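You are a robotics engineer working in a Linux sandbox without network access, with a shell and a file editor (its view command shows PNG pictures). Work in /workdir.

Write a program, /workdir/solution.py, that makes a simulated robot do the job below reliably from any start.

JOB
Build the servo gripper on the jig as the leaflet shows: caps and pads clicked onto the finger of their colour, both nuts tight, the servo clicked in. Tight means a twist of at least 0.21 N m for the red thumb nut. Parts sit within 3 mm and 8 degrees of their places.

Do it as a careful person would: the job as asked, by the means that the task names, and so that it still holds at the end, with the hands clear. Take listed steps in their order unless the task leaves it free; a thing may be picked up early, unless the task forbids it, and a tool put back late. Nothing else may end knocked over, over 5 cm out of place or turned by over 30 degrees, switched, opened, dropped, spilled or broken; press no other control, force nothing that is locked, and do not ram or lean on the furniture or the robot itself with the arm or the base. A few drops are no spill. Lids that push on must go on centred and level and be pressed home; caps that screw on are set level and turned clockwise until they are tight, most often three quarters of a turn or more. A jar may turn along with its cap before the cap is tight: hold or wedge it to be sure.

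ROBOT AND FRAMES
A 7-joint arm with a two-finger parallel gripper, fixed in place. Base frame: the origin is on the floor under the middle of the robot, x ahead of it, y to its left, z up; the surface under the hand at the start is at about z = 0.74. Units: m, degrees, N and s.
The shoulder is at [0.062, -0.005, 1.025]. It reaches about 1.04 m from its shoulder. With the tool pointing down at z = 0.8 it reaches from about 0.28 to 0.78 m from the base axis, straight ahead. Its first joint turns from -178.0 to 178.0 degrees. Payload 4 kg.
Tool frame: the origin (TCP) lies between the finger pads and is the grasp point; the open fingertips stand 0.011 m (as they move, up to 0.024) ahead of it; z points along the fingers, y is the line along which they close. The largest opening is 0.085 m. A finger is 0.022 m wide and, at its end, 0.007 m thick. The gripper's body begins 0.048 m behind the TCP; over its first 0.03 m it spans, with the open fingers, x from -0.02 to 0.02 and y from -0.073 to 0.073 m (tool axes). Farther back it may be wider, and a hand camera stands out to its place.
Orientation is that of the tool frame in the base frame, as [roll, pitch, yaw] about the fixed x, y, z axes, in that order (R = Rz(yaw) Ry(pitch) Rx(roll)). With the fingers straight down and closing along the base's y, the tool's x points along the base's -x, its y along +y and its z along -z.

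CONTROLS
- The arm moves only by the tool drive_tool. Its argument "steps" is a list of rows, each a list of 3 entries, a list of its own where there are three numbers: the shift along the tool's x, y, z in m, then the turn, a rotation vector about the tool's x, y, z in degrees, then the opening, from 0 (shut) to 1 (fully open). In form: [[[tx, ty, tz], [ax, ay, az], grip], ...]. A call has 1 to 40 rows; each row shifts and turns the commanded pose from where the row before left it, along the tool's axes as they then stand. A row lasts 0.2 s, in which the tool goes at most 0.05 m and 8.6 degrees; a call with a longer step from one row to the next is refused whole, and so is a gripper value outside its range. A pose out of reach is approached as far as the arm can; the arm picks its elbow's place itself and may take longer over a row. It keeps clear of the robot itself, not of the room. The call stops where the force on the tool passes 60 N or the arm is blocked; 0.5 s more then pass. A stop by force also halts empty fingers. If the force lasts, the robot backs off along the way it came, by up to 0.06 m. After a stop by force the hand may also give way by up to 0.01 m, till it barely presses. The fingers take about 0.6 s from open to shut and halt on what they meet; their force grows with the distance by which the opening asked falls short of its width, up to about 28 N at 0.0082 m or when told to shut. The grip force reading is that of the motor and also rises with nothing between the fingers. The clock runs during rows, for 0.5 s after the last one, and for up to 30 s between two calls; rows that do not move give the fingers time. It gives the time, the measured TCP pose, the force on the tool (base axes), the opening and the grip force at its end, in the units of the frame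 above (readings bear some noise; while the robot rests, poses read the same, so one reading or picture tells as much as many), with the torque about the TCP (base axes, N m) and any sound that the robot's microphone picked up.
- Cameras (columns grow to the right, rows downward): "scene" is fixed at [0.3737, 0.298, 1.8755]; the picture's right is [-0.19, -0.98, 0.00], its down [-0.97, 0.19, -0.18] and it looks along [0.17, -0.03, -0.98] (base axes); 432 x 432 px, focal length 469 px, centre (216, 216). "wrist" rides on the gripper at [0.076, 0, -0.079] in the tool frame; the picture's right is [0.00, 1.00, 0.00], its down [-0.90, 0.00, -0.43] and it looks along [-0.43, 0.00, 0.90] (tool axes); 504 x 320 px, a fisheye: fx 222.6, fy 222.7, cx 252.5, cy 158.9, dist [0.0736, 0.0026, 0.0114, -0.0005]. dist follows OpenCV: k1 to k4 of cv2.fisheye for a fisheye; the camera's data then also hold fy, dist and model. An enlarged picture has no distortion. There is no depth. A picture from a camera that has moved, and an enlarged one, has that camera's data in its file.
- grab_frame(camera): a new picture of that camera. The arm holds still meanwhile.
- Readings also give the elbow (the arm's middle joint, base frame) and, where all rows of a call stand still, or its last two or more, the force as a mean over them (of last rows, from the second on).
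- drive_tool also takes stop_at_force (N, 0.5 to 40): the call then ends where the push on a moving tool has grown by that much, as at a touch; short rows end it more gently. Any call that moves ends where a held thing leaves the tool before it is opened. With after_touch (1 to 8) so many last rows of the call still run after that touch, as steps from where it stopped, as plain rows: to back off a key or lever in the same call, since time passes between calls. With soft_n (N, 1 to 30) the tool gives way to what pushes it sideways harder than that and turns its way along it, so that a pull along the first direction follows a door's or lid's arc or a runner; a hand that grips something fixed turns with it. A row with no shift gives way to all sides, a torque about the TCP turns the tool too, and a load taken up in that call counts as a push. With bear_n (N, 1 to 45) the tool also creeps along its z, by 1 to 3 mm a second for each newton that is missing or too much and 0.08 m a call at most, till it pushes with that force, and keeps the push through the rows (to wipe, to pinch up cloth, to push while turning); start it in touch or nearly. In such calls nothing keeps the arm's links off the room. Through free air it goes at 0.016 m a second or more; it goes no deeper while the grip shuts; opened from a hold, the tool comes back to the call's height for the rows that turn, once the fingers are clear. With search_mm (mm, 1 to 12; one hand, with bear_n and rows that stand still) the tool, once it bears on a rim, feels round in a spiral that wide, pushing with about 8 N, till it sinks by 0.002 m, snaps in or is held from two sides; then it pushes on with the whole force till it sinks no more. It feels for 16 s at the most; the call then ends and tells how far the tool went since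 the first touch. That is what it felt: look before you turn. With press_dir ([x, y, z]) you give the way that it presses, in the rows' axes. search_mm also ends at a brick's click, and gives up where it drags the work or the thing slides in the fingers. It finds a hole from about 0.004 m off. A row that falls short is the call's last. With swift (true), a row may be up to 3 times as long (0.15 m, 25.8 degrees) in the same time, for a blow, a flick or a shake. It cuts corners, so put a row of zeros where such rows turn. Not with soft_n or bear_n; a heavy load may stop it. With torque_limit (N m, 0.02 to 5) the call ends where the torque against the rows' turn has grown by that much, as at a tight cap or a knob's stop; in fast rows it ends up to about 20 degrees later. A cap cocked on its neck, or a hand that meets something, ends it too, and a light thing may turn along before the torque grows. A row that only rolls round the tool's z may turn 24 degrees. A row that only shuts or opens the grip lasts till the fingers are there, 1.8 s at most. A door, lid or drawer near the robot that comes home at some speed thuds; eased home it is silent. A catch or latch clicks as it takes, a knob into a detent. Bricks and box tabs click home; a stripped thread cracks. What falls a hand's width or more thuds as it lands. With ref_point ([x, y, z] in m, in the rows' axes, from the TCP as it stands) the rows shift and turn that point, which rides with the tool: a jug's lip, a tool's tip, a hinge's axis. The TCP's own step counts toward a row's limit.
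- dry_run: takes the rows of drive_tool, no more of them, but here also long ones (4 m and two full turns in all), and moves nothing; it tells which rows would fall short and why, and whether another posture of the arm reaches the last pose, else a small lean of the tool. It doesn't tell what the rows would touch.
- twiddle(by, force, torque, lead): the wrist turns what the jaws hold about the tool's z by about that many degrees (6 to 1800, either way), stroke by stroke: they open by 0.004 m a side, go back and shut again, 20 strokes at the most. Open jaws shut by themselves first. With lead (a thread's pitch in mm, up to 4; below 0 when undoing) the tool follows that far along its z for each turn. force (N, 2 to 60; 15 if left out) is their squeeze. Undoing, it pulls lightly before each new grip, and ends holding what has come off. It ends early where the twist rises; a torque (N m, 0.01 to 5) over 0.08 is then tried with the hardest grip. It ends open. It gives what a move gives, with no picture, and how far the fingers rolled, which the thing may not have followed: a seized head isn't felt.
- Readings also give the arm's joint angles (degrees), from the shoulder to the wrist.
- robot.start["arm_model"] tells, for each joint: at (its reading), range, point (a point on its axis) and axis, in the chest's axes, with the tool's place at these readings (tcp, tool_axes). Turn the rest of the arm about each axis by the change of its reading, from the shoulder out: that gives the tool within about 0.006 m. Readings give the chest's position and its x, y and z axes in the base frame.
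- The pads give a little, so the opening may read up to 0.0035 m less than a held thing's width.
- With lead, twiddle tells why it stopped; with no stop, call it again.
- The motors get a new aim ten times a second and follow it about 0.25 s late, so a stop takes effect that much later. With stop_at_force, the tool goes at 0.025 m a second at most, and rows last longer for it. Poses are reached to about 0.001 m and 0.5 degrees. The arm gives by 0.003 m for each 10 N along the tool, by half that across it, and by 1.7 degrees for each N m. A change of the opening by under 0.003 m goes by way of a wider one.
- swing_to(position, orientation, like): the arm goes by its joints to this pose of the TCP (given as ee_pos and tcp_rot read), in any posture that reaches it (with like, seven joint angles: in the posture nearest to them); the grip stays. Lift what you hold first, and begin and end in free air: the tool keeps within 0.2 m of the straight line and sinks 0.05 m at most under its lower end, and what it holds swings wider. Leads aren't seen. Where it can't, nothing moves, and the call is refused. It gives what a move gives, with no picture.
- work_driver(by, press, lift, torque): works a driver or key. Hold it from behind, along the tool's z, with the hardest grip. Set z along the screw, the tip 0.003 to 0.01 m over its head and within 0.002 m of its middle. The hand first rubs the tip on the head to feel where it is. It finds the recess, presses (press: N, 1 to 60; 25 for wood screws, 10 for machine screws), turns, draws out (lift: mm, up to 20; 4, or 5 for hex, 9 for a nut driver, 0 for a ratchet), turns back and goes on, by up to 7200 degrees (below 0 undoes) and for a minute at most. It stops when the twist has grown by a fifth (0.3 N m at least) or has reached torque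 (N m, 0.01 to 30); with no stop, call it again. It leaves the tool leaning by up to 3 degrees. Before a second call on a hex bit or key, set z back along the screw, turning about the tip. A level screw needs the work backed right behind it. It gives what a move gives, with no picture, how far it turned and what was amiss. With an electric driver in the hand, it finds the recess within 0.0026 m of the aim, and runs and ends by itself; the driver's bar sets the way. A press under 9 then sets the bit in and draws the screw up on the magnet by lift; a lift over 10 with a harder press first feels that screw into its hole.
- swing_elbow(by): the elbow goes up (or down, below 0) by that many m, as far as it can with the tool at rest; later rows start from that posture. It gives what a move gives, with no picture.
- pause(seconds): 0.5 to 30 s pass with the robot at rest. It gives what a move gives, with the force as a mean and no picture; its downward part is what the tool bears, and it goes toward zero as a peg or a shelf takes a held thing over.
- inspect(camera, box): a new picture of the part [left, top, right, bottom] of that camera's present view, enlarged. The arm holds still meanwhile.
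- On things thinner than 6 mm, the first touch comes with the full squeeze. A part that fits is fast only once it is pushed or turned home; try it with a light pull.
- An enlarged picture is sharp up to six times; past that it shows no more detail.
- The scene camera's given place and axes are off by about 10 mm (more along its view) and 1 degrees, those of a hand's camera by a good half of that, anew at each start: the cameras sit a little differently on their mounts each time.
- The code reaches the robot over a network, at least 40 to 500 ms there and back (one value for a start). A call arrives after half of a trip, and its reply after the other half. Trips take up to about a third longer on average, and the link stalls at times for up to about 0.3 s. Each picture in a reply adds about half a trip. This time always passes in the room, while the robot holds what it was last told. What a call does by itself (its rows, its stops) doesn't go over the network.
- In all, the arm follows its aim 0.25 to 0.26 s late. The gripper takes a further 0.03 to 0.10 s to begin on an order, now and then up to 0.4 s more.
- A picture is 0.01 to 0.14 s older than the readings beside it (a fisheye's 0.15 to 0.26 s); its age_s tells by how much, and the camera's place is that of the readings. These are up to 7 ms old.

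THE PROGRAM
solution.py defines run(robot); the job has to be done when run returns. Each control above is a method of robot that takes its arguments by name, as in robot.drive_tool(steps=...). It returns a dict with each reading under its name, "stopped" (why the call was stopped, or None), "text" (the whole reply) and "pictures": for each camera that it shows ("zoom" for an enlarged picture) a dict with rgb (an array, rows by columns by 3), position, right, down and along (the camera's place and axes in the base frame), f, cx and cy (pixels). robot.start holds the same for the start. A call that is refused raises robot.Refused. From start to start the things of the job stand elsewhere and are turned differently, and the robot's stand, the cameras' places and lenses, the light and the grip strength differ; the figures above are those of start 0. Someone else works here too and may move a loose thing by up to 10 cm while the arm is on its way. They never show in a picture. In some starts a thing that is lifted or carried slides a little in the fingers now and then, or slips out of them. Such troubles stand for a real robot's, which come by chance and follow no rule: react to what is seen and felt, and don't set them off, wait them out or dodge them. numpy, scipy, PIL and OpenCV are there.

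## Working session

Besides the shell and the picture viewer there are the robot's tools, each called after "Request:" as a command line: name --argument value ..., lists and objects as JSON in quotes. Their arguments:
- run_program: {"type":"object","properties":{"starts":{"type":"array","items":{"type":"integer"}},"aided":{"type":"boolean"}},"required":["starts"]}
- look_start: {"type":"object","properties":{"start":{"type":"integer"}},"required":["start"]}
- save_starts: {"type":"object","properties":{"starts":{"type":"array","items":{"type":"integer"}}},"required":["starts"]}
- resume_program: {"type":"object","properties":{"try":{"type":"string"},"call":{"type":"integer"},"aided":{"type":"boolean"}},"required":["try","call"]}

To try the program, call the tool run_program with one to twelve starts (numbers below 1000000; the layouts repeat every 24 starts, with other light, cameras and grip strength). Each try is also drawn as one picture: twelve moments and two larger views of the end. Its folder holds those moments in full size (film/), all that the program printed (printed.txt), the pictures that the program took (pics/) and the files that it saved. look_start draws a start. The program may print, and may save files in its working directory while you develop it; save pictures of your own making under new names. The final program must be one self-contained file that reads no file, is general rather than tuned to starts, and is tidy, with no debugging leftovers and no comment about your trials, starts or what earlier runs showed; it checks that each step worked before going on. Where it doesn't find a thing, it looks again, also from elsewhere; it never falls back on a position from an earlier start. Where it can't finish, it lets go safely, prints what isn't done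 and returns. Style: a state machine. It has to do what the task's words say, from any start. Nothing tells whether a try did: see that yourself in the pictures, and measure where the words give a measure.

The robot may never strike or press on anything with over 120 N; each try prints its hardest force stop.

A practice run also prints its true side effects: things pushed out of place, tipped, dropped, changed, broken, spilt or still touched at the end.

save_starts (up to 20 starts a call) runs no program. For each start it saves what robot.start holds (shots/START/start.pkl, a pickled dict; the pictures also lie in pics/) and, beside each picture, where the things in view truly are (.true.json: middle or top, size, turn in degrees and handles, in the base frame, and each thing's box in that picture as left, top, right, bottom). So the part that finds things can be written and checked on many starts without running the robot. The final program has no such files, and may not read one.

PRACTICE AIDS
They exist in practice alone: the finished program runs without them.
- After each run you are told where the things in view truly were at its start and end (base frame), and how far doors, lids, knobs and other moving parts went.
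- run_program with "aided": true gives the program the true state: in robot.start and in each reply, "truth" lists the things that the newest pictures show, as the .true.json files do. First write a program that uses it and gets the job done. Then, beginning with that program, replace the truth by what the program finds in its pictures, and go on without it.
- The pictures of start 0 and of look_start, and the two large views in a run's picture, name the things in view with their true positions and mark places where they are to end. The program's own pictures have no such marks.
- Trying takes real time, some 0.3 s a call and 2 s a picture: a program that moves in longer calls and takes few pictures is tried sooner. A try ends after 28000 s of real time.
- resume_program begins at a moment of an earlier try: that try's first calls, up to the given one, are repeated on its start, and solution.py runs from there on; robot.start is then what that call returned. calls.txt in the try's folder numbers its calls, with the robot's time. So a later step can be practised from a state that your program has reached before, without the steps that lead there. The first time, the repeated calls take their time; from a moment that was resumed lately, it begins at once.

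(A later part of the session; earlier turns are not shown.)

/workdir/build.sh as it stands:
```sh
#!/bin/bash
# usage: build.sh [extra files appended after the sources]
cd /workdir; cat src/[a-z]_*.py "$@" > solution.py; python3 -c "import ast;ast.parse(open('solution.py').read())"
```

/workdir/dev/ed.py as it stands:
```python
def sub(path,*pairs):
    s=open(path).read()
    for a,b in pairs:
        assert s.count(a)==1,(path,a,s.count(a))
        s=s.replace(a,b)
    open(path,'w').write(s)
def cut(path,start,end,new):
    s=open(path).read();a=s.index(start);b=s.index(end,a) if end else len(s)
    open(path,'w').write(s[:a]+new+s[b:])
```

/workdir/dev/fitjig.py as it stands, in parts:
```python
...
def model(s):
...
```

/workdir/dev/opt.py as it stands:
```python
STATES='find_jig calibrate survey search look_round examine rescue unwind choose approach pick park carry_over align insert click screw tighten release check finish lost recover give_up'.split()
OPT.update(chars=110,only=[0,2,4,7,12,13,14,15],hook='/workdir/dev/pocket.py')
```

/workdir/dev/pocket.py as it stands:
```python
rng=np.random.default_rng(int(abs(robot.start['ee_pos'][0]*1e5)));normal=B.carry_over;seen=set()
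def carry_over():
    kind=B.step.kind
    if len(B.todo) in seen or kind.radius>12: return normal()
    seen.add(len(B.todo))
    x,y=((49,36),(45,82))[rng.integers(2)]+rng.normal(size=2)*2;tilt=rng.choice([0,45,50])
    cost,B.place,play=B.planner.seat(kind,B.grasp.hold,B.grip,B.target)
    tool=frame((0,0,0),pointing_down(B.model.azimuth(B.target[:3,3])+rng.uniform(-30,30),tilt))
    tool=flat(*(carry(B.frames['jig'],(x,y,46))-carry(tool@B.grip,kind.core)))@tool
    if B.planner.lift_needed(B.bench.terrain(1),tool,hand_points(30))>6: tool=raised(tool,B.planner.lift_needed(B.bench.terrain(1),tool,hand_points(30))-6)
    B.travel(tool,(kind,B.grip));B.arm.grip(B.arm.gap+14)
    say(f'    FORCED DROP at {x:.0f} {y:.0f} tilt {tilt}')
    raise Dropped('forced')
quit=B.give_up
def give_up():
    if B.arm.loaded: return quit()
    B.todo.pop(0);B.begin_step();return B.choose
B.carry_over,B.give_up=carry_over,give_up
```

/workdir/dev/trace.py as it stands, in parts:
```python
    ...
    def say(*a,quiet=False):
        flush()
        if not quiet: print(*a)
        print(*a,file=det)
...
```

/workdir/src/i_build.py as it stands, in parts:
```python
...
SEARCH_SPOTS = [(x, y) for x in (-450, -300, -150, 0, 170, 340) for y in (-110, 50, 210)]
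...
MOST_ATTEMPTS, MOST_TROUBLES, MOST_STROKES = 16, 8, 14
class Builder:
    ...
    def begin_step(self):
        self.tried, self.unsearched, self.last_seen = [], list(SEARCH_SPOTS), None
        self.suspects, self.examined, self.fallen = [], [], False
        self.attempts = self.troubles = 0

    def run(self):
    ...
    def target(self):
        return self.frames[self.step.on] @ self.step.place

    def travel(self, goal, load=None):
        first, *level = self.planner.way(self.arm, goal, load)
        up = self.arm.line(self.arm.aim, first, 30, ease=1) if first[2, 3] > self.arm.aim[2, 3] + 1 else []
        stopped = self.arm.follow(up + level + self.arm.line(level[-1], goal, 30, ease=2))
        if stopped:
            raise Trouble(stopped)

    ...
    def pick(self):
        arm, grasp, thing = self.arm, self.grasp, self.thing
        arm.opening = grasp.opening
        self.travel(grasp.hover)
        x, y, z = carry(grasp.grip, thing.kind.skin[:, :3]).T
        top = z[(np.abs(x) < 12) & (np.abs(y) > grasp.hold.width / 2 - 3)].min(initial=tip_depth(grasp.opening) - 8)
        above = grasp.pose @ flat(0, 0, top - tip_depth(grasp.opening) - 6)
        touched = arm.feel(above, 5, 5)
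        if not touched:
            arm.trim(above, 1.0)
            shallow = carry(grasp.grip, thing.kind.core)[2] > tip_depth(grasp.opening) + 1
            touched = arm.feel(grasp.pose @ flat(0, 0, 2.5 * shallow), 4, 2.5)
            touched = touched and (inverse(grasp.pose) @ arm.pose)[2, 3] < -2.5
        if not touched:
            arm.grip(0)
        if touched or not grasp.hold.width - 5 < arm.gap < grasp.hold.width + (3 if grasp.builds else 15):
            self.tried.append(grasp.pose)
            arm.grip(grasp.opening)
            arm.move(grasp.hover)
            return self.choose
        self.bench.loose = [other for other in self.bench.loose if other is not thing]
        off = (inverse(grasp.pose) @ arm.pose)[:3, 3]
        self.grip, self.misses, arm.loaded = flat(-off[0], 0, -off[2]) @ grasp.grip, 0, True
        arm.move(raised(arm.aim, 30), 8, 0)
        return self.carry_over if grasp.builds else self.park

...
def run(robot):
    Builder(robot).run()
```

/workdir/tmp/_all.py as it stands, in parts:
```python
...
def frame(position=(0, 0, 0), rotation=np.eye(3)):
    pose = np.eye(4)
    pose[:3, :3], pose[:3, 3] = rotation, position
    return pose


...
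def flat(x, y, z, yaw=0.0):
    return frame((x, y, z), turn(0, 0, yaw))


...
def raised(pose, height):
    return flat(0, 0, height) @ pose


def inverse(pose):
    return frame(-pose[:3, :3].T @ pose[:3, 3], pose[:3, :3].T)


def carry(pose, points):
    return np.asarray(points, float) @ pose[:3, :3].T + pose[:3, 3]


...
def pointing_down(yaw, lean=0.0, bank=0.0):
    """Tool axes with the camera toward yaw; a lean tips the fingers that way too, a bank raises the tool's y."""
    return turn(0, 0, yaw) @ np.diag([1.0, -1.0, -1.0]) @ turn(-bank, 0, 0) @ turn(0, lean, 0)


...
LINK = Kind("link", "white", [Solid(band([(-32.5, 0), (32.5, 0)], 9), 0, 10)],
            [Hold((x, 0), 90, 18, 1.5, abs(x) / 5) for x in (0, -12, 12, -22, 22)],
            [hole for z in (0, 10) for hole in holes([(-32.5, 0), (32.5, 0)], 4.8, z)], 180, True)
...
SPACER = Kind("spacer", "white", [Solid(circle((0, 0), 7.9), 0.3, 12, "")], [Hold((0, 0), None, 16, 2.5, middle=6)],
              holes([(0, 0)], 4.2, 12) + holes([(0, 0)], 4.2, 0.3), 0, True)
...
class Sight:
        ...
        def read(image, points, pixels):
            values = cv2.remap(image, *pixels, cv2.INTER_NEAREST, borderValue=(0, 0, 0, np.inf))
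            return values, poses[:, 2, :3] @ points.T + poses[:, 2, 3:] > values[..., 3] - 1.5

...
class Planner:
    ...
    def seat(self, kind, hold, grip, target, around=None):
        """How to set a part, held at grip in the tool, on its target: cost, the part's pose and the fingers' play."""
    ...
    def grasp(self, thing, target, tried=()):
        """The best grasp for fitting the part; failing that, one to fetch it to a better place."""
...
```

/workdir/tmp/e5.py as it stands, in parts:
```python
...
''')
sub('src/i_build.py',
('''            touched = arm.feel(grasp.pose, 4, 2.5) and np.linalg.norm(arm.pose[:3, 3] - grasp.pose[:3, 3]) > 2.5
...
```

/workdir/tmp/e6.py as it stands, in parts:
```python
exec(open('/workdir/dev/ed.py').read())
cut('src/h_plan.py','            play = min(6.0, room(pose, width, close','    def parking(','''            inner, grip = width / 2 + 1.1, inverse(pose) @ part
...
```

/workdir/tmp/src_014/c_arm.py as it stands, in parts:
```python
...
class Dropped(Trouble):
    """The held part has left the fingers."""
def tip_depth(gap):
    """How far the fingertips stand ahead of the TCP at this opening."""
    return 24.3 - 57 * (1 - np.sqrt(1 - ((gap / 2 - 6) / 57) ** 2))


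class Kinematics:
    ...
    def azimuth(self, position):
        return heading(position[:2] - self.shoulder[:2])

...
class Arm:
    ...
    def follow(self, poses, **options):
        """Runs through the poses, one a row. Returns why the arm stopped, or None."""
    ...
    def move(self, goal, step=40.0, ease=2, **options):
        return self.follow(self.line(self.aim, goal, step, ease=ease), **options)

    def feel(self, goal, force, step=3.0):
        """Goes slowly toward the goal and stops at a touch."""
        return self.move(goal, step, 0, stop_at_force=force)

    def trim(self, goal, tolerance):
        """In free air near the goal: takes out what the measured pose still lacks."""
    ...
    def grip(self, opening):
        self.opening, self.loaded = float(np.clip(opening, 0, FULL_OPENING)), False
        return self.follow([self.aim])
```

```bash
cd /workdir; sed -i 's/^B.carry_over,B.give_up=carry_over,give_up/B.carry_over,B.give_up=carry_over,give_up\nB.run.__func__.__globals__.update(MOST_ATTEMPTS=9,MOST_TROUBLES=3,SEARCH_SPOTS=[(0,50),(170,50)])/' dev/pocket.py; sed -i 's/tilt=rng.choice(\[0,45,50\])/tilt=rng.choice([0,35,42])/' dev/pocket.py; ./build.sh dev/trace.py
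```

```text
(no output)
```

Request:
run_program --starts '[32,33,35,24,25]'

```text
start 32: the program ran to its end; ended at 1225 s after 505 calls; force stops 0; side effects: none; picture: runs/019_start32/film.png
truly, at the start (base frame, m): black palm plate middle [0.272, 0.386, 0.759], turned -41.0 degrees; orange finger middle [0.496, 0.157, 0.754], turned -52.0 degrees; orange gear arm middle [0.668, 0.318, 0.745], turned -3.0 degrees; white link middle [0.649, -0.086, 0.745], turned 109.0 degrees; green finger middle [0.134, 0.547, 0.754], turned 111.0 degrees; green gear arm middle [0.369, 0.547, 0.745], turned 148.0 degrees; white link middle [0.329, 0.659, 0.745], turned -94.0 degrees; brass pinion middle [0.631, 0.155, 0.749], turned -139.0 degrees; blue cover plate middle [0.207, 0.473, 0.747], turned -49.0 degrees; metal spacer middle [0.721, 0.135, 0.746], turned -144.0 degrees; metal spacer middle [0.561, 0.249, 0.746], turned 125.0 degrees; orange retaining cap middle [0.396, 0.151, 0.747], turned -175.0 degrees; orange retaining cap middle [0.823, 0.079, 0.747], turned 75.0 degrees; orange fingertip pad middle [0.721, 0.218, 0.75], turned 93.0 degrees; green retaining cap middle [0.608, 0.098, 0.747], turned 65.0 degrees; green retaining cap middle [0.603, 0.263, 0.747], turned 104.0 degrees
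truly, at the end (base frame, m): black palm plate middle [0.435, 0.322, 0.767], turned -45.0 degrees; orange finger middle [0.538, 0.338, 0.762], turned -45.0 degrees; orange gear arm middle [0.467, 0.293, 0.764], turned -45.0 degrees; white link middle [0.511, 0.328, 0.764], turned -20.0 degrees; green finger middle [0.134, 0.547, 0.754], turned 111.0 degrees; green gear arm middle [0.369, 0.547, 0.745], turned 148.0 degrees; white link middle [0.329, 0.659, 0.745], turned -94.0 degrees; brass pinion middle [0.631, 0.155, 0.749], turned -139.0 degrees; blue cover plate middle [0.207, 0.473, 0.747], turned -49.0 degrees; metal spacer middle [0.378, 0.265, 0.764], turned -17.0 degrees; metal spacer middle [0.491, 0.378, 0.764], turned -161.0 degrees; orange retaining cap middle [0.506, 0.282, 0.776], turned 110.0 degrees; orange retaining cap middle [0.542, 0.317, 0.776], turned 78.0 degrees; orange fingertip pad middle [0.721, 0.218, 0.75], turned 93.0 degrees; green retaining cap middle [0.608, 0.098, 0.747], turned 65.0 degrees; green retaining cap middle [0.603, 0.263, 0.747], turned 104.0 degrees
    find_jig calibrate survey
    12 palm @37: insert
    13 orange finger @56: insert
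    14 orange gear arm @80: park insert
    15 link @117: insert
    FORCED DROP at 47 81 tilt 35
    16 orange cap @144: lost <1.32 0d z7> rescue park <1.36 0d z-1> insert
    FORCED DROP at 44 86 tilt 42
    17 orange cap @207: park lost unwind <1.21 90d z15> rescue park unwind <1.34 0d z-1> insert
    FORCED DROP at 50 37 tilt 42
    18 spacer @291: lost <0.37 90d z15> rescue <0.40 89d z16> rescue <0.38 90d z15> rescue <0.42 90d z15> rescue <0.44 90d z16> rescue park unwind <1.09 0d z0> insert
    FORCED DROP at 47 77 tilt 42
    19 spacer @417: lost <0.61 90d z16> rescue park <0.83 90d z8> rescue park unwind <1.08 1d z0> insert
The gripper is built.
    20 end @504: finish
END done 20 calls 505 pics 87 real 1327

start 33: the program ran to its end; ended at 1106 s after 536 calls; force stops 1, the hardest at 60 N; side effects: none; picture: runs/019_start33/film.png
truly, at the start (base frame, m): black palm plate middle [0.293, 0.355, 0.759], turned -44.0 degrees; orange finger middle [0.573, 0.115, 0.754], turned 136.0 degrees; orange gear arm middle [0.727, 0.219, 0.745], turned -35.0 degrees; white link middle [0.897, 0.203, 0.745], turned 45.0 degrees; green finger middle [0.377, 0.688, 0.754], turned 53.0 degrees; green gear arm middle [0.421, 0.488, 0.745], turned -31.0 degrees; white link middle [0.356, 0.582, 0.745], turned -39.0 degrees; brass pinion middle [0.673, 0.391, 0.749], turned 165.0 degrees; blue cover plate middle [0.249, 0.491, 0.747], turned -61.0 degrees; metal spacer middle [0.627, 0.227, 0.746], turned 73.0 degrees; metal spacer middle [0.806, 0.172, 0.746], turned -15.0 degrees; orange retaining cap middle [0.444, 0.068, 0.747], turned 7.0 degrees; orange retaining cap middle [0.719, 0.129, 0.747], turned 45.0 degrees; orange fingertip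 pad middle [0.639, 0.012, 0.75], turned -139.0 degrees; green retaining cap middle [0.706, 0.022, 0.747], turned -145.0 degrees; green retaining cap middle [0.817, 0.116, 0.747], turned -1.0 degrees
truly, at the end (base frame, m): black palm plate middle [0.47, 0.287, 0.767], turned -45.0 degrees; orange finger middle [0.574, 0.302, 0.762], turned -45.0 degrees; orange gear arm middle [0.503, 0.257, 0.764], turned -45.0 degrees; white link middle [0.897, 0.203, 0.745], turned 45.0 degrees; green finger middle [0.377, 0.688, 0.754], turned 53.0 degrees; green gear arm middle [0.421, 0.488, 0.745], turned -31.0 degrees; white link middle [0.547, 0.293, 0.764], turned 160.0 degrees; brass pinion middle [0.673, 0.391, 0.749], turned 165.0 degrees; blue cover plate middle [0.249, 0.491, 0.747], turned -61.0 degrees; metal spacer middle [0.527, 0.344, 0.764], turned 157.0 degrees; metal spacer middle [0.549, 0.313, 0.754], turned -66.0 degrees; orange retaining cap middle [0.542, 0.246, 0.776], turned 9.0 degrees; orange retaining cap middle [0.577, 0.282, 0.776], turned 41.0 degrees; orange fingertip pad middle [0.639, 0.012, 0.75], turned -139.0 degrees; green retaining cap middle [0.706, 0.022, 0.747], turned -145.0 degrees; green retaining cap middle [0.817, 0.116, 0.747], turned -1.0 degrees
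    find_jig calibrate survey
    12 palm @37: insert
    13 orange finger @58: insert
    14 orange gear arm @80: insert
    15 link @102: insert
    FORCED DROP at 44 83 tilt 0
   #156 296s d4 F[-1.0 -0.4 0.4] Tz -0.02 g0.0 at[588 191 779] q7 3 stopped in row 3: the held thing left the tool; the commanded pose is now the measured one
    16 orange cap @124: lost <1.31 0d z8> rescue park lost <1.39 0d z-0> insert
    FORCED DROP at 43 80 tilt 42
    17 orange cap @195: lost <1.54 180d z22> rescue park unwind <1.68 180d z14> rescue park unwind <1.28 90d z8> rescue park unwind <1.37 0d z-0> insert
    FORCED DROP at 50 33 tilt 42
    18 spacer @319: lost <0.61 0d z8> rescue park <1.13 0d z0> insert
    FORCED DROP at 43 85 tilt 0
   #430 821s d1 F[-0.6 0.5 0.0] Tz -0.01 g0.0 rel[0.7 0.9 -0.7 0.1 -0.1 -0.3] q7 56 stopped in row 1: the force on the tool passed its limit at 60 N (the readings are from after the stop); the c
    19 spacer @386: park lost <0.72 0d z8> rescue <0.68 0d z7> rescue <0.66 0d z8> rescue <0.67 0d z9> rescue <0.65 0d z8> rescue <0.66 0d z9> rescue <0.71 1d z8> rescue <0.63 0d z8> rescue give_up(the spacer can't be taken and fitted)
The gripper is built.
    20 end @535: finish
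END done 20 calls 536 pics 95 real 1303

start 35: the program ran to its end; ended at 1489 s after 586 calls; force stops 0; side effects: none; picture: runs/019_start35/film.png
truly, at the start (base frame, m): black palm plate middle [0.291, 0.491, 0.759], turned -54.0 degrees; orange finger middle [0.497, 0.202, 0.754], turned -41.0 degrees; orange gear arm middle [0.628, 0.31, 0.745], turned -54.0 degrees; white link middle [0.774, 0.192, 0.745], turned 86.0 degrees; green finger middle [0.116, 0.607, 0.754], turned -83.0 degrees; green gear arm middle [0.403, 0.639, 0.745], turned 111.0 degrees; white link middle [0.211, 0.717, 0.745], turned 168.0 degrees; brass pinion middle [0.849, 0.26, 0.749], turned -16.0 degrees; blue cover plate middle [0.208, 0.535, 0.747], turned -44.0 degrees; metal spacer middle [0.676, 0.168, 0.746], turned 48.0 degrees; metal spacer middle [0.604, 0.394, 0.746], turned -84.0 degrees; orange retaining cap middle [0.623, 0.205, 0.747], turned -26.0 degrees; orange retaining cap middle [0.643, 0.138, 0.747], turned 170.0 degrees; orange fingertip pad middle [0.514, 0.128, 0.75], turned 63.0 degrees; green retaining cap middle [0.688, 0.211, 0.747], turned -29.0 degrees; green retaining cap middle [0.454, 0.248, 0.747], turned 31.0 degrees
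truly, at the end (base frame, m): black palm plate middle [0.435, 0.392, 0.767], turned -45.0 degrees; orange finger middle [0.539, 0.409, 0.762], turned -45.0 degrees; orange gear arm middle [0.467, 0.363, 0.764], turned -45.0 degrees; white link middle [0.511, 0.399, 0.764], turned -19.0 degrees; green finger middle [0.116, 0.607, 0.754], turned -83.0 degrees; green gear arm middle [0.403, 0.639, 0.745], turned 111.0 degrees; white link middle [0.211, 0.717, 0.745], turned 168.0 degrees; brass pinion middle [0.849, 0.26, 0.749], turned -16.0 degrees; blue cover plate middle [0.208, 0.535, 0.747], turned -44.0 degrees; metal spacer middle [0.491, 0.449, 0.764], turned 39.0 degrees; metal spacer middle [0.377, 0.336, 0.764], turned 44.0 degrees; orange retaining cap middle [0.507, 0.353, 0.776], turned -17.0 degrees; orange retaining cap middle [0.542, 0.388, 0.776], turned -116.0 degrees; orange fingertip pad middle [0.514, 0.128, 0.75], turned 63.0 degrees; green retaining cap middle [0.688, 0.211, 0.747], turned -29.0 degrees; green retaining cap middle [0.454, 0.248, 0.747], turned 31.0 degrees
    find_jig calibrate survey
    12 palm @37: insert
    13 orange finger @60: insert insert
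    14 orange gear arm @89: insert
    15 link @111: park insert
    FORCED DROP at 45 83 tilt 0
    16 orange cap @145: lost <1.34 0d z7> rescue <1.12 0d z7> rescue <1.03 0d z7> rescue <1.17 0d z7> rescue park <1.38 0d z-1> insert
    FORCED DROP at 44 80 tilt 42
    17 orange cap @260: lost <1.05 0d z8> rescue park <1.38 0d z-1> insert
    FORCED DROP at 49 39 tilt 42
    18 spacer @325: lost <0.69 0d z8> rescue <0.64 0d z8> rescue <0.60 0d z8> rescue unwind <0.69 0d z8> rescue <0.68 0d z8> rescue <0.68 0d z8> rescue park <1.29 0d z-0> insert
    FORCED DROP at 51 36 tilt 35
   #501 1239s d4 F[-0.3 0.2 0.9] Tz 0.01 g0.1 rel[-1.4 0.3 -17.9 -0.2 0.0 -0.3] q7 13 stopped in row 4: the held thing left the tool; the commanded pose is now the measured one
    19 spacer @470: lost <0.46 90d z15> rescue lost <0.46 90d z16> rescue <0.45 90d z16> rescue <0.41 90d z16> rescue park <1.42 0d z0> insert
The gripper is built.
    20 end @585: finish
END done 20 calls 586 pics 105 real 1644

start 24: the program ran to its end; ended at 1199 s after 534 calls; force stops 0; side effects: none; picture: runs/019_start24/film.png
truly, at the start (base frame, m): black palm plate middle [0.524, 0.331, 0.759], turned -77.0 degrees; orange finger middle [0.503, -0.003, 0.754], turned -93.0 degrees; orange gear arm middle [0.719, 0.017, 0.745], turned 7.0 degrees; white link middle [0.65, -0.093, 0.745], turned -99.0 degrees; green finger middle [0.612, 0.562, 0.754], turned -94.0 degrees; green gear arm middle [0.73, 0.421, 0.745], turned -143.0 degrees; white link middle [0.79, 0.548, 0.745], turned 115.0 degrees; brass pinion middle [0.535, -0.206, 0.749], turned -95.0 degrees; blue cover plate middle [0.565, 0.437, 0.747], turned -85.0 degrees; metal spacer middle [0.732, -0.114, 0.746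], turned -107.0 degrees; metal spacer middle [0.61, -0.032, 0.746], turned -174.0 degrees; orange retaining cap middle [0.628, 0.017, 0.747], turned 168.0 degrees; orange retaining cap middle [0.451, -0.105, 0.747], turned 32.0 degrees; orange fingertip pad middle [0.464, 0.25, 0.75], turned -45.0 degrees; green retaining cap middle [0.427, -0.149, 0.747], turned 113.0 degrees; green retaining cap middle [0.829, -0.116, 0.747], turned 62.0 degrees
truly, at the end (base frame, m): black palm plate middle [0.585, 0.17, 0.767], turned -90.0 degrees; orange finger middle [0.669, 0.107, 0.762], turned -90.0 degrees; orange gear arm middle [0.588, 0.126, 0.764], turned -90.0 degrees; white link middle [0.644, 0.12, 0.764], turned 114.0 degrees; green finger middle [0.612, 0.562, 0.754], turned -94.0 degrees; green gear arm middle [0.73, 0.421, 0.745], turned -143.0 degrees; white link middle [0.79, 0.548, 0.745], turned 115.0 degrees; brass pinion middle [0.535, -0.206, 0.749], turned -95.0 degrees; blue cover plate middle [0.565, 0.437, 0.747], turned -85.0 degrees; metal spacer middle [0.632, 0.11, 0.756], turned -68.0 degrees; metal spacer middle [0.666, 0.171, 0.764], turned -111.0 degrees; orange retaining cap middle [0.608, 0.09, 0.776], turned 179.0 degrees; orange retaining cap middle [0.658, 0.09, 0.776], turned 29.0 degrees; orange fingertip pad middle [0.464, 0.25, 0.75], turned -45.0 degrees; green retaining cap middle [0.427, -0.149, 0.747], turned 113.0 degrees; green retaining cap middle [0.829, -0.116, 0.747], turned 62.0 degrees
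    find_jig calibrate survey
    12 palm @37: insert
    13 orange finger @61: insert insert
    14 orange gear arm @87: insert
    15 link @109: insert
    FORCED DROP at 51 38 tilt 35
    16 orange cap @130: lost <1.06 90d z16> rescue park <1.17 90d z8> rescue park <1.38 0d z-1> insert
    FORCED DROP at 43 79 tilt 42
    17 orange cap @215: lost <1.20 0d z8> rescue park <1.37 0d z-1> insert
    FORCED DROP at 42 81 tilt 35
    18 spacer @281: lost <0.83 0d z8> rescue park <1.15 0d z0> insert
    FORCED DROP at 51 37 tilt 35
    19 spacer @346: lost <0.29 71d z15> rescue <0.30 90d z16> rescue <0.28 90d z15> rescue <0.27 90d z16> rescue unwind <0.28 90d z16> rescue <0.30 90d z15> rescue <0.16 90d z17> search <0.06 90d z36> <-0.01 90d z17> <0.06 90d z16> <-0.00 90d z16> search <0.00 61d z44> <0.07 0d z30> <-0.02 90d z47> search give_up(no spacer is found that the hand can take)
The gripper is built.
    20 end @533: finish
END done 20 calls 534 pics 108 real 1434

start 25: the program ran to its end; ended at 1216 s after 539 calls; force stops 1, the hardest at 60 N; side effects: none; picture: runs/019_start25/film.png
truly, at the start (base frame, m): black palm plate middle [0.225, 0.515, 0.759], turned -47.0 degrees; orange finger middle [0.444, 0.188, 0.754], turned -45.0 degrees; orange gear arm middle [0.52, 0.311, 0.745], turned -63.0 degrees; white link middle [0.647, 0.372, 0.745], turned 101.0 degrees; green finger middle [0.067, 0.655, 0.754], turned -43.0 degrees; green gear arm middle [0.348, 0.681, 0.745], turned -153.0 degrees; white link middle [0.304, 0.805, 0.745], turned 146.0 degrees; brass pinion middle [0.599, 0.153, 0.749], turned 61.0 degrees; blue cover plate middle [0.14, 0.591, 0.747], turned -56.0 degrees; metal spacer middle [0.417, 0.277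, 0.746], turned -51.0 degrees; orange fingertip pad middle [0.234, 0.317, 0.75], turned -111.0 degrees; green retaining cap middle [0.542, 0.178, 0.747], turned 143.0 degrees; green fingertip pad middle [0.515, 0.142, 0.75], turned -19.0 degrees; red thumb nut middle [0.617, 0.233, 0.748], turned 111.0 degrees; red thumb nut middle [0.521, 0.538, 0.748], turned 146.0 degrees; gripper servo middle [0.678, 0.19, 0.759], turned 57.0 degrees
truly, at the end (base frame, m): black palm plate middle [0.364, 0.393, 0.767], turned -45.0 degrees; orange finger middle [0.468, 0.408, 0.762], turned -45.0 degrees; orange gear arm middle [0.397, 0.364, 0.764], turned -45.0 degrees; white link middle [0.531, 0.398, 0.745], turned 45.0 degrees; green finger middle [0.067, 0.655, 0.754], turned -43.0 degrees; green gear arm middle [0.348, 0.681, 0.745], turned -153.0 degrees; white link middle [0.304, 0.805, 0.745], turned 146.0 degrees; brass pinion middle [0.599, 0.153, 0.749], turned 61.0 degrees; blue cover plate middle [0.14, 0.591, 0.747], turned -56.0 degrees; metal spacer middle [0.308, 0.336, 0.764], turned 23.0 degrees; metal spacer middle [0.421, 0.45, 0.764], turned 105.0 degrees; orange retaining cap middle [0.472, 0.388, 0.776], turned -33.0 degrees; orange retaining cap middle [0.437, 0.352, 0.776], turned -125.0 degrees; orange fingertip pad middle [0.234, 0.317, 0.75], turned -111.0 degrees; green retaining cap middle [0.396, 0.232, 0.747], turned -109.0 degrees; green retaining cap middle [0.542, 0.178, 0.747], turned 143.0 degrees
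    find_jig calibrate survey
   #46 103s d4 F[0.2 -0.1 0.1] Tz 0.01 g0.0 rel[0.6 -0.6 -31.7 -0.1 0.0 -0.1] q7 -18 stopped in row 4: the held thing left the tool; the commanded pose is now the measured one
    12 palm @37: lost <1.29 0d z-0> insert
    13 orange finger @81: insert
    14 orange gear arm @104: insert
   #135 277s d21 F[0.0 1.4 -0.6] Tz 0.01 g0.2 at[485 394 811] q7 -20 stopped in row 16: the held thing left the tool; the commanded pose is now the measured one
   #166 351s d1 F[-0.3 -1.3 1.2] Tz 0.00 g0.0 rel[0.9 5.1 -0.9 0.2 0.2 0.4] q7 16 stopped in row 1: the force on the tool passed its limit at 60 N (the readings are from after the stop); the c
    15 link @126: lost <1.42 0d z-0> give_up(the link can't be taken and fitted)
    FORCED DROP at 44 82 tilt 0
    16 orange cap @224: lost <1.32 0d z7> rescue <0.63 0d z7> rescue park <1.38 0d z-1> insert
    FORCED DROP at 49 38 tilt 35
    17 orange cap @308: park lost <1.63 180d z22> rescue park unwind <1.28 90d z8> rescue park unwind <1.35 1d z-1> insert
    FORCED DROP at 48 36 tilt 0
    18 spacer @410: lost <0.86 0d z8> rescue park <1.30 0d z-0> insert
    FORCED DROP at 52 33 tilt 0
    19 spacer @473: lost <0.87 0d z8> rescue park <1.32 0d z0> insert
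The gripper is built.
    20 end @538: finish
END done 20 calls 539 pics 91 real 1293
```

```bash
cd /workdir/runs; awk '/^== 15 /,/^== 16 /' 019_start25/detail.txt | grep -v "pause\|choose\|examine\|rescue$\|unwind\|approach" | sed 's/aim\[[^]]*\]//; s/Tz [-0-9.]* //' | cut -c1-120 | grep -v "g85" | sed -n 8,75p
```

```text
   #134 273s d4 F[-0.1 0.4 0.5] g18.0 rel[-1.8 0.7 -29.8 0.1 0.1 0.2]  q7 70 
  carry_over
   #135 277s d21 F[0.0 1.4 -0.6] g0.2 at[485 394 811]  q7 -20 stopped in row 16: the held thing left the tool; the comma
  lost
   #136 278s d1 F[-0.6 1.0 -0.3] g0.2 at[486 393 811]  q7 -20 
   #137 280s d3 F[-0.6 0.1 -0.1] g0.2 at[486 392 862]  q7 -22 
   #138 282s d9 F[1.1 0.2 0.1] g84.8 at[429 338 940]  q7 11 
  look_round
    suspects pic28 ['121 115 -3 s1.58', '97 9 9 s0.01', '-31 -60 19 s0.01', '272 -113 -3 s-0.03', '39 96 11 s-0.10']
   #141 292s d8 F[-0.5 -0.2 -0.1] g84.8 at[416 408 844]  q7 2 
   #144 297s d10 F[0.3 -0.4 -0.4] g84.8 at[532 269 844]  q7 21 
   #147 302s d8 F[-0.3 -1.0 0.1] g84.8 at[550 404 839]  q7 8 
    fit1 pic31 link score 1.42 tilt 0 at 121 116 -3 spot 121 115 -3
   #150 315s d5 F[0.3 -0.1 0.0] g84.8 at[532 389 847]  q7 15 
    settle pic32 share 0.74 score 0.88 at 121.27 115.32 moved 0.1
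  pick builds=False cost 22.3 lean 0 twist 7 open 30 hold [0 0]
   #153 321s d4 F[-0.2 0.3 0.0] g30.0 rel[-0.1 1.1 -74.7 -0.1 0.1 -0.1]  q7 15 
   #154 325s d13 F[0.1 0.0 0.5] g30.0 rel[-0.3 1.0 -13.0 -0.0 0.0 -0.1]  q7 17 
   #155 326s d1 F[0.2 0.0 0.2] g30.0 rel[-0.2 -0.2 -15.0 -0.1 0.1 -0.1]  q7 17 
   #156 328s d7 F[-0.2 -0.3 3.1] g30.5 rel[0.4 0.1 1.3 0.0 0.1 -0.1]  q7 17 
   #157 330s d1 F[0.3 0.0 6.1] g0.1 rel[1.4 0.5 -1.0 0.0 0.2 -0.1]  q7 17 
   #158 332s d1 F[-0.2 0.1 -0.2] g30.1 rel[1.1 0.5 -0.7 0.1 -0.0 -0.1]  q7 17 
   #159 333s d4 F[-0.7 -0.3 -0.2] g30.1 rel[0.6 0.6 -75.6 0.1 0.1 -0.1]  q7 15 
    settle pic33 share 0.76 score 0.83 at 115.25 115.40 moved 1.0
  pick builds=False cost 22.3 lean 0 twist 7 open 30 hold [0 0]
   #163 344s d4 F[0.4 -0.9 -0.7] g29.8 rel[0.3 0.3 -75.8 0.1 0.1 0.2]  q7 15 
   #164 347s d13 F[0.4 -0.3 0.1] g29.8 rel[-0.2 0.3 -13.9 0.1 0.0 0.2]  q7 16 
   #165 350s d7 F[-0.4 -0.6 3.5] g29.8 rel[0.3 0.3 1.3 0.2 0.1 0.2]  q7 16 
   #166 351s d1 F[-0.3 -1.3 1.2] g0.0 rel[0.9 5.1 -0.9 0.2 0.2 0.4]  q7 16 stopped in row 1: the force on the tool passe
   #167 353s d1 F[-0.3 -0.1 0.8] g30.1 rel[0.8 4.9 -0.7 0.2 0.2 0.4]  q7 16 
   #168 354s d4 F[0.2 -0.6 0.7] g30.1 rel[0.4 0.3 -75.2 0.1 0.1 -0.1]  q7 15 
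    settle pic34 share 0.78 score 0.84 at 114.81 118.15 moved 0.4
  pick builds=False cost 22.7 lean 0 twist 5 open 30 hold [0 0]
   #172 365s d4 F[-0.1 1.3 0.0] g29.9 rel[1.6 -0.1 -74.7 0.1 0.1 -0.1]  q7 12 
   #173 368s d13 F[0.1 0.5 0.6] g29.4 rel[0.2 -0.6 -13.6 0.1 0.1 -0.1]  q7 13 
   #174 371s d7 F[0.6 0.0 0.8] g30.0 rel[0.4 -0.6 1.4 0.1 0.1 -0.1]  q7 13 STOP7
   #175 373s d1 F[-0.6 -0.2 2.8] g0.3 rel[0.8 -1.4 -0.8 0.2 0.1 -0.2]  q7 13 
   #176 374s d1 F[0.9 0.5 2.1] g30.1 rel[0.3 0.7 0.3 0.0 0.2 -0.1]  q7 13 
   #177 376s d4 F[-0.2 -0.4 -0.2] g30.1 rel[0.4 0.3 -75.5 0.0 -0.2 0.3]  q7 12 
   #178 379s d4 F[0.2 0.2 -0.5] g84.8 at[537 403 848]  q7 11 
    settle pic35 share 0.76 score 0.88 at 121.60 118.28 moved 0.2
  pick builds=False cost 22.7 lean 0 twist 5 open 30 hold [0 0]
   #181 385s d4 F[0.1 0.5 -0.3] g30.3 rel[-0.5 0.5 -75.3 0.0 -0.3 0.2]  q7 12 
   #182 389s d13 F[-0.8 0.0 -0.1] g30.3 rel[-0.4 -0.7 -14.6 0.0 -0.3 0.2]  q7 12 
   #183 391s d7 F[0.4 0.1 2.1] g30.3 rel[-0.1 0.6 1.6 0.0 -0.3 0.2]  q7 12 
   #184 393s d1 F[-0.3 0.1 4.5] g0.0 rel[1.1 -0.4 -1.0 0.0 0.0 0.2]  q7 12 
   #185 394s d1 F[-0.3 -0.3 0.1] g29.8 rel[0.8 -0.5 -0.7 0.0 0.0 0.2]  q7 12 
   #186 396s d4 F[-0.1 0.7 -0.3] g29.8 rel[0.0 0.4 -75.0 0.0 0.0 0.2]  q7 11 
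   #187 400s d4 F[0.1 -0.3 -0.1] g84.9 at[542 399 848]  q7 11 
    settle pic36 share 0.80 score 0.83 at 114.79 119.61 moved 1.5
  pick builds=False cost 23.5 lean 0 twist 4 open 30 hold [12  0]
   #190 406s d4 F[-0.5 -0.8 1.2] g29.5 rel[-0.4 0.8 -75.2 -0.0 0.1 0.3]  q7 10 
   #191 410s d13 F[-0.5 -0.3 0.6] g29.5 rel[-0.4 -0.2 -13.7 0.0 0.0 0.3]  q7 11 
   #192 412s d7 F[-0.5 -1.1 2.5] g29.5 rel[0.0 0.4 1.2 0.1 0.1 0.3]  q7 11 
   #193 413s d1 F[1.1 -2.9 6.3] g0.0 rel[0.8 1.9 -1.0 -0.3 0.1 0.2]  q7 11 
   #194 415s d1 F[-0.4 -0.3 -0.2] g30.2 rel[0.6 1.7 -0.8 -0.3 -0.0 0.2]  q7 11 
   #195 417s d4 F[0.5 0.2 -0.2] g30.2 rel[0.0 0.1 -76.4 -0.3 0.1 0.2]  q7 10 
    settle pic37 share 0.74 score 0.84 at 114.18 119.67 moved 1.1
  pick builds=False cost 23.5 lean 0 twist 5 open 30 hold [-12   0]
   #199 428s d4 F[-0.8 0.3 0.0] g29.6 rel[-0.5 0.7 -75.7 0.1 -0.1 0.1]  q7 11 
   #200 431s d13 F[0.5 -0.1 -0.2] g29.6 rel[-0.5 -0.5 -12.2 0.1 -0.2 0.1]  q7 11 
   #201 432s d1 F[-0.3 0.3 -0.1] g29.6 rel[0.1 0.7 -14.1 0.1 -0.1 0.1]  q7 11 
   #202 435s d7 F[-0.8 -0.8 2.4] g29.6 rel[0.7 0.1 1.3 -0.2 -0.0 0.1]  q7 11 
   #203 436s d1 F[1.5 -2.9 5.7] g0.0 rel[1.4 2.2 -0.9 -0.4 0.1 0.1]  q7 11 
   #204 438s d1 F[0.6 0.0 0.2] g29.7 rel[1.0 1.9 -0.6 -0.5 -0.0 0.1]  q7 11 
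   #205 440s d4 F[-0.1 1.0 0.3] g29.7 rel[0.1 -0.4 -76.3 -0.0 0.1 0.1]  q7 10 
    settle pic38 share 0.81 score 0.82 at 114.05 121.14 moved 0.8
  pick builds=False cost 24.5 lean 0 twist 5 open 30 hold [22  0]
```

```bash
cd /workdir; cat > tmp/e7.py <<'E'
exec(open('/workdir/dev/ed.py').read())
sub('src/c_arm.py',('''        return self.follow([self.aim])
''','''        return self.follow([self.aim])

    def pinch(self):
        """Shuts the fingers little by little, till they lightly squeeze what they meet."""
        while 4 < self.gap < self.opening + 2:
            if self.grip(self.gap - 3.5):
                return
'''))
cut('src/i_build.py','        touched = arm.feel(above, 5, 5)','        if touched or not grasp.hold','''        shallow = carry(grasp.grip, thing.kind.core)[2] > tip_depth(grasp.opening) + 1 and not grasp.builds
        touched = arm.feel(above, 5, 5)
        if not touched:
            arm.trim(above, 1.0)
            touched = arm.feel(grasp.pose @ flat(0, 0, 2.5 * shallow), 4, 2.5)
            touched = touched and (inverse(grasp.pose) @ arm.pose)[2, 3] < -2.5
        if shallow and not touched:
            arm.pinch()
        elif not touched:
            arm.grip(0)
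''')
E
python3 tmp/e7.py; cat > dev/pocket.py <<'E'
rng=np.random.default_rng(int(abs(robot.start['ee_pos'][0]*1e5))+1);normal=B.carry_over;seen={}
def carry_over():
    kind=B.step.kind;n=seen[len(B.todo)]=seen.get(len(B.todo),0)+1
    if n>2 or kind not in (LINK,SPACER): return normal()
    cost,B.place,play=B.planner.seat(kind,B.grasp.hold,B.grip,B.target)
    if kind is LINK:
        x,y,tilt=rng.uniform(115,120),rng.uniform(20,100),0
        tool=min((B.frames['jig']@flat(x,y,2,a)@inverse(B.grip) for a in (90,270)),key=B.planner.strain)
        B.travel(raised(tool,20),(kind,B.grip));B.arm.move(tool,5)
    else:
        x,y=((49,36),(45,82))[rng.integers(2)]+rng.normal(size=2)*2;tilt=rng.choice([0,0,40])
        tool=frame((0,0,0),pointing_down(B.model.azimuth(B.target[:3,3])+rng.uniform(-30,30),tilt))
        tool=flat(*(carry(B.frames['jig'],(x,y,46))-carry(tool@B.grip,kind.core)))@tool
        B.travel(tool,(kind,B.grip))
    B.arm.grip(B.arm.gap+8);B.attempts=B.troubles=0
    say(f'    FORCED DROP at {x:.0f} {y:.0f} tilt {tilt}')
    raise Dropped('forced')
quit=B.give_up
def give_up():
    if B.arm.loaded: return quit()
    B.todo.pop(0);B.begin_step();return B.choose
B.carry_over,B.give_up=carry_over,give_up
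B.run.__func__.__globals__.update(MOST_ATTEMPTS=7,MOST_TROUBLES=3,SEARCH_SPOTS=[(0,50),(170,50)])
E
sed -i 's/only=\[[^]]*\]/only=[0,2,4,7,14,15]/' dev/opt.py; ./build.sh dev/trace.py
```

```text
(no output)
```

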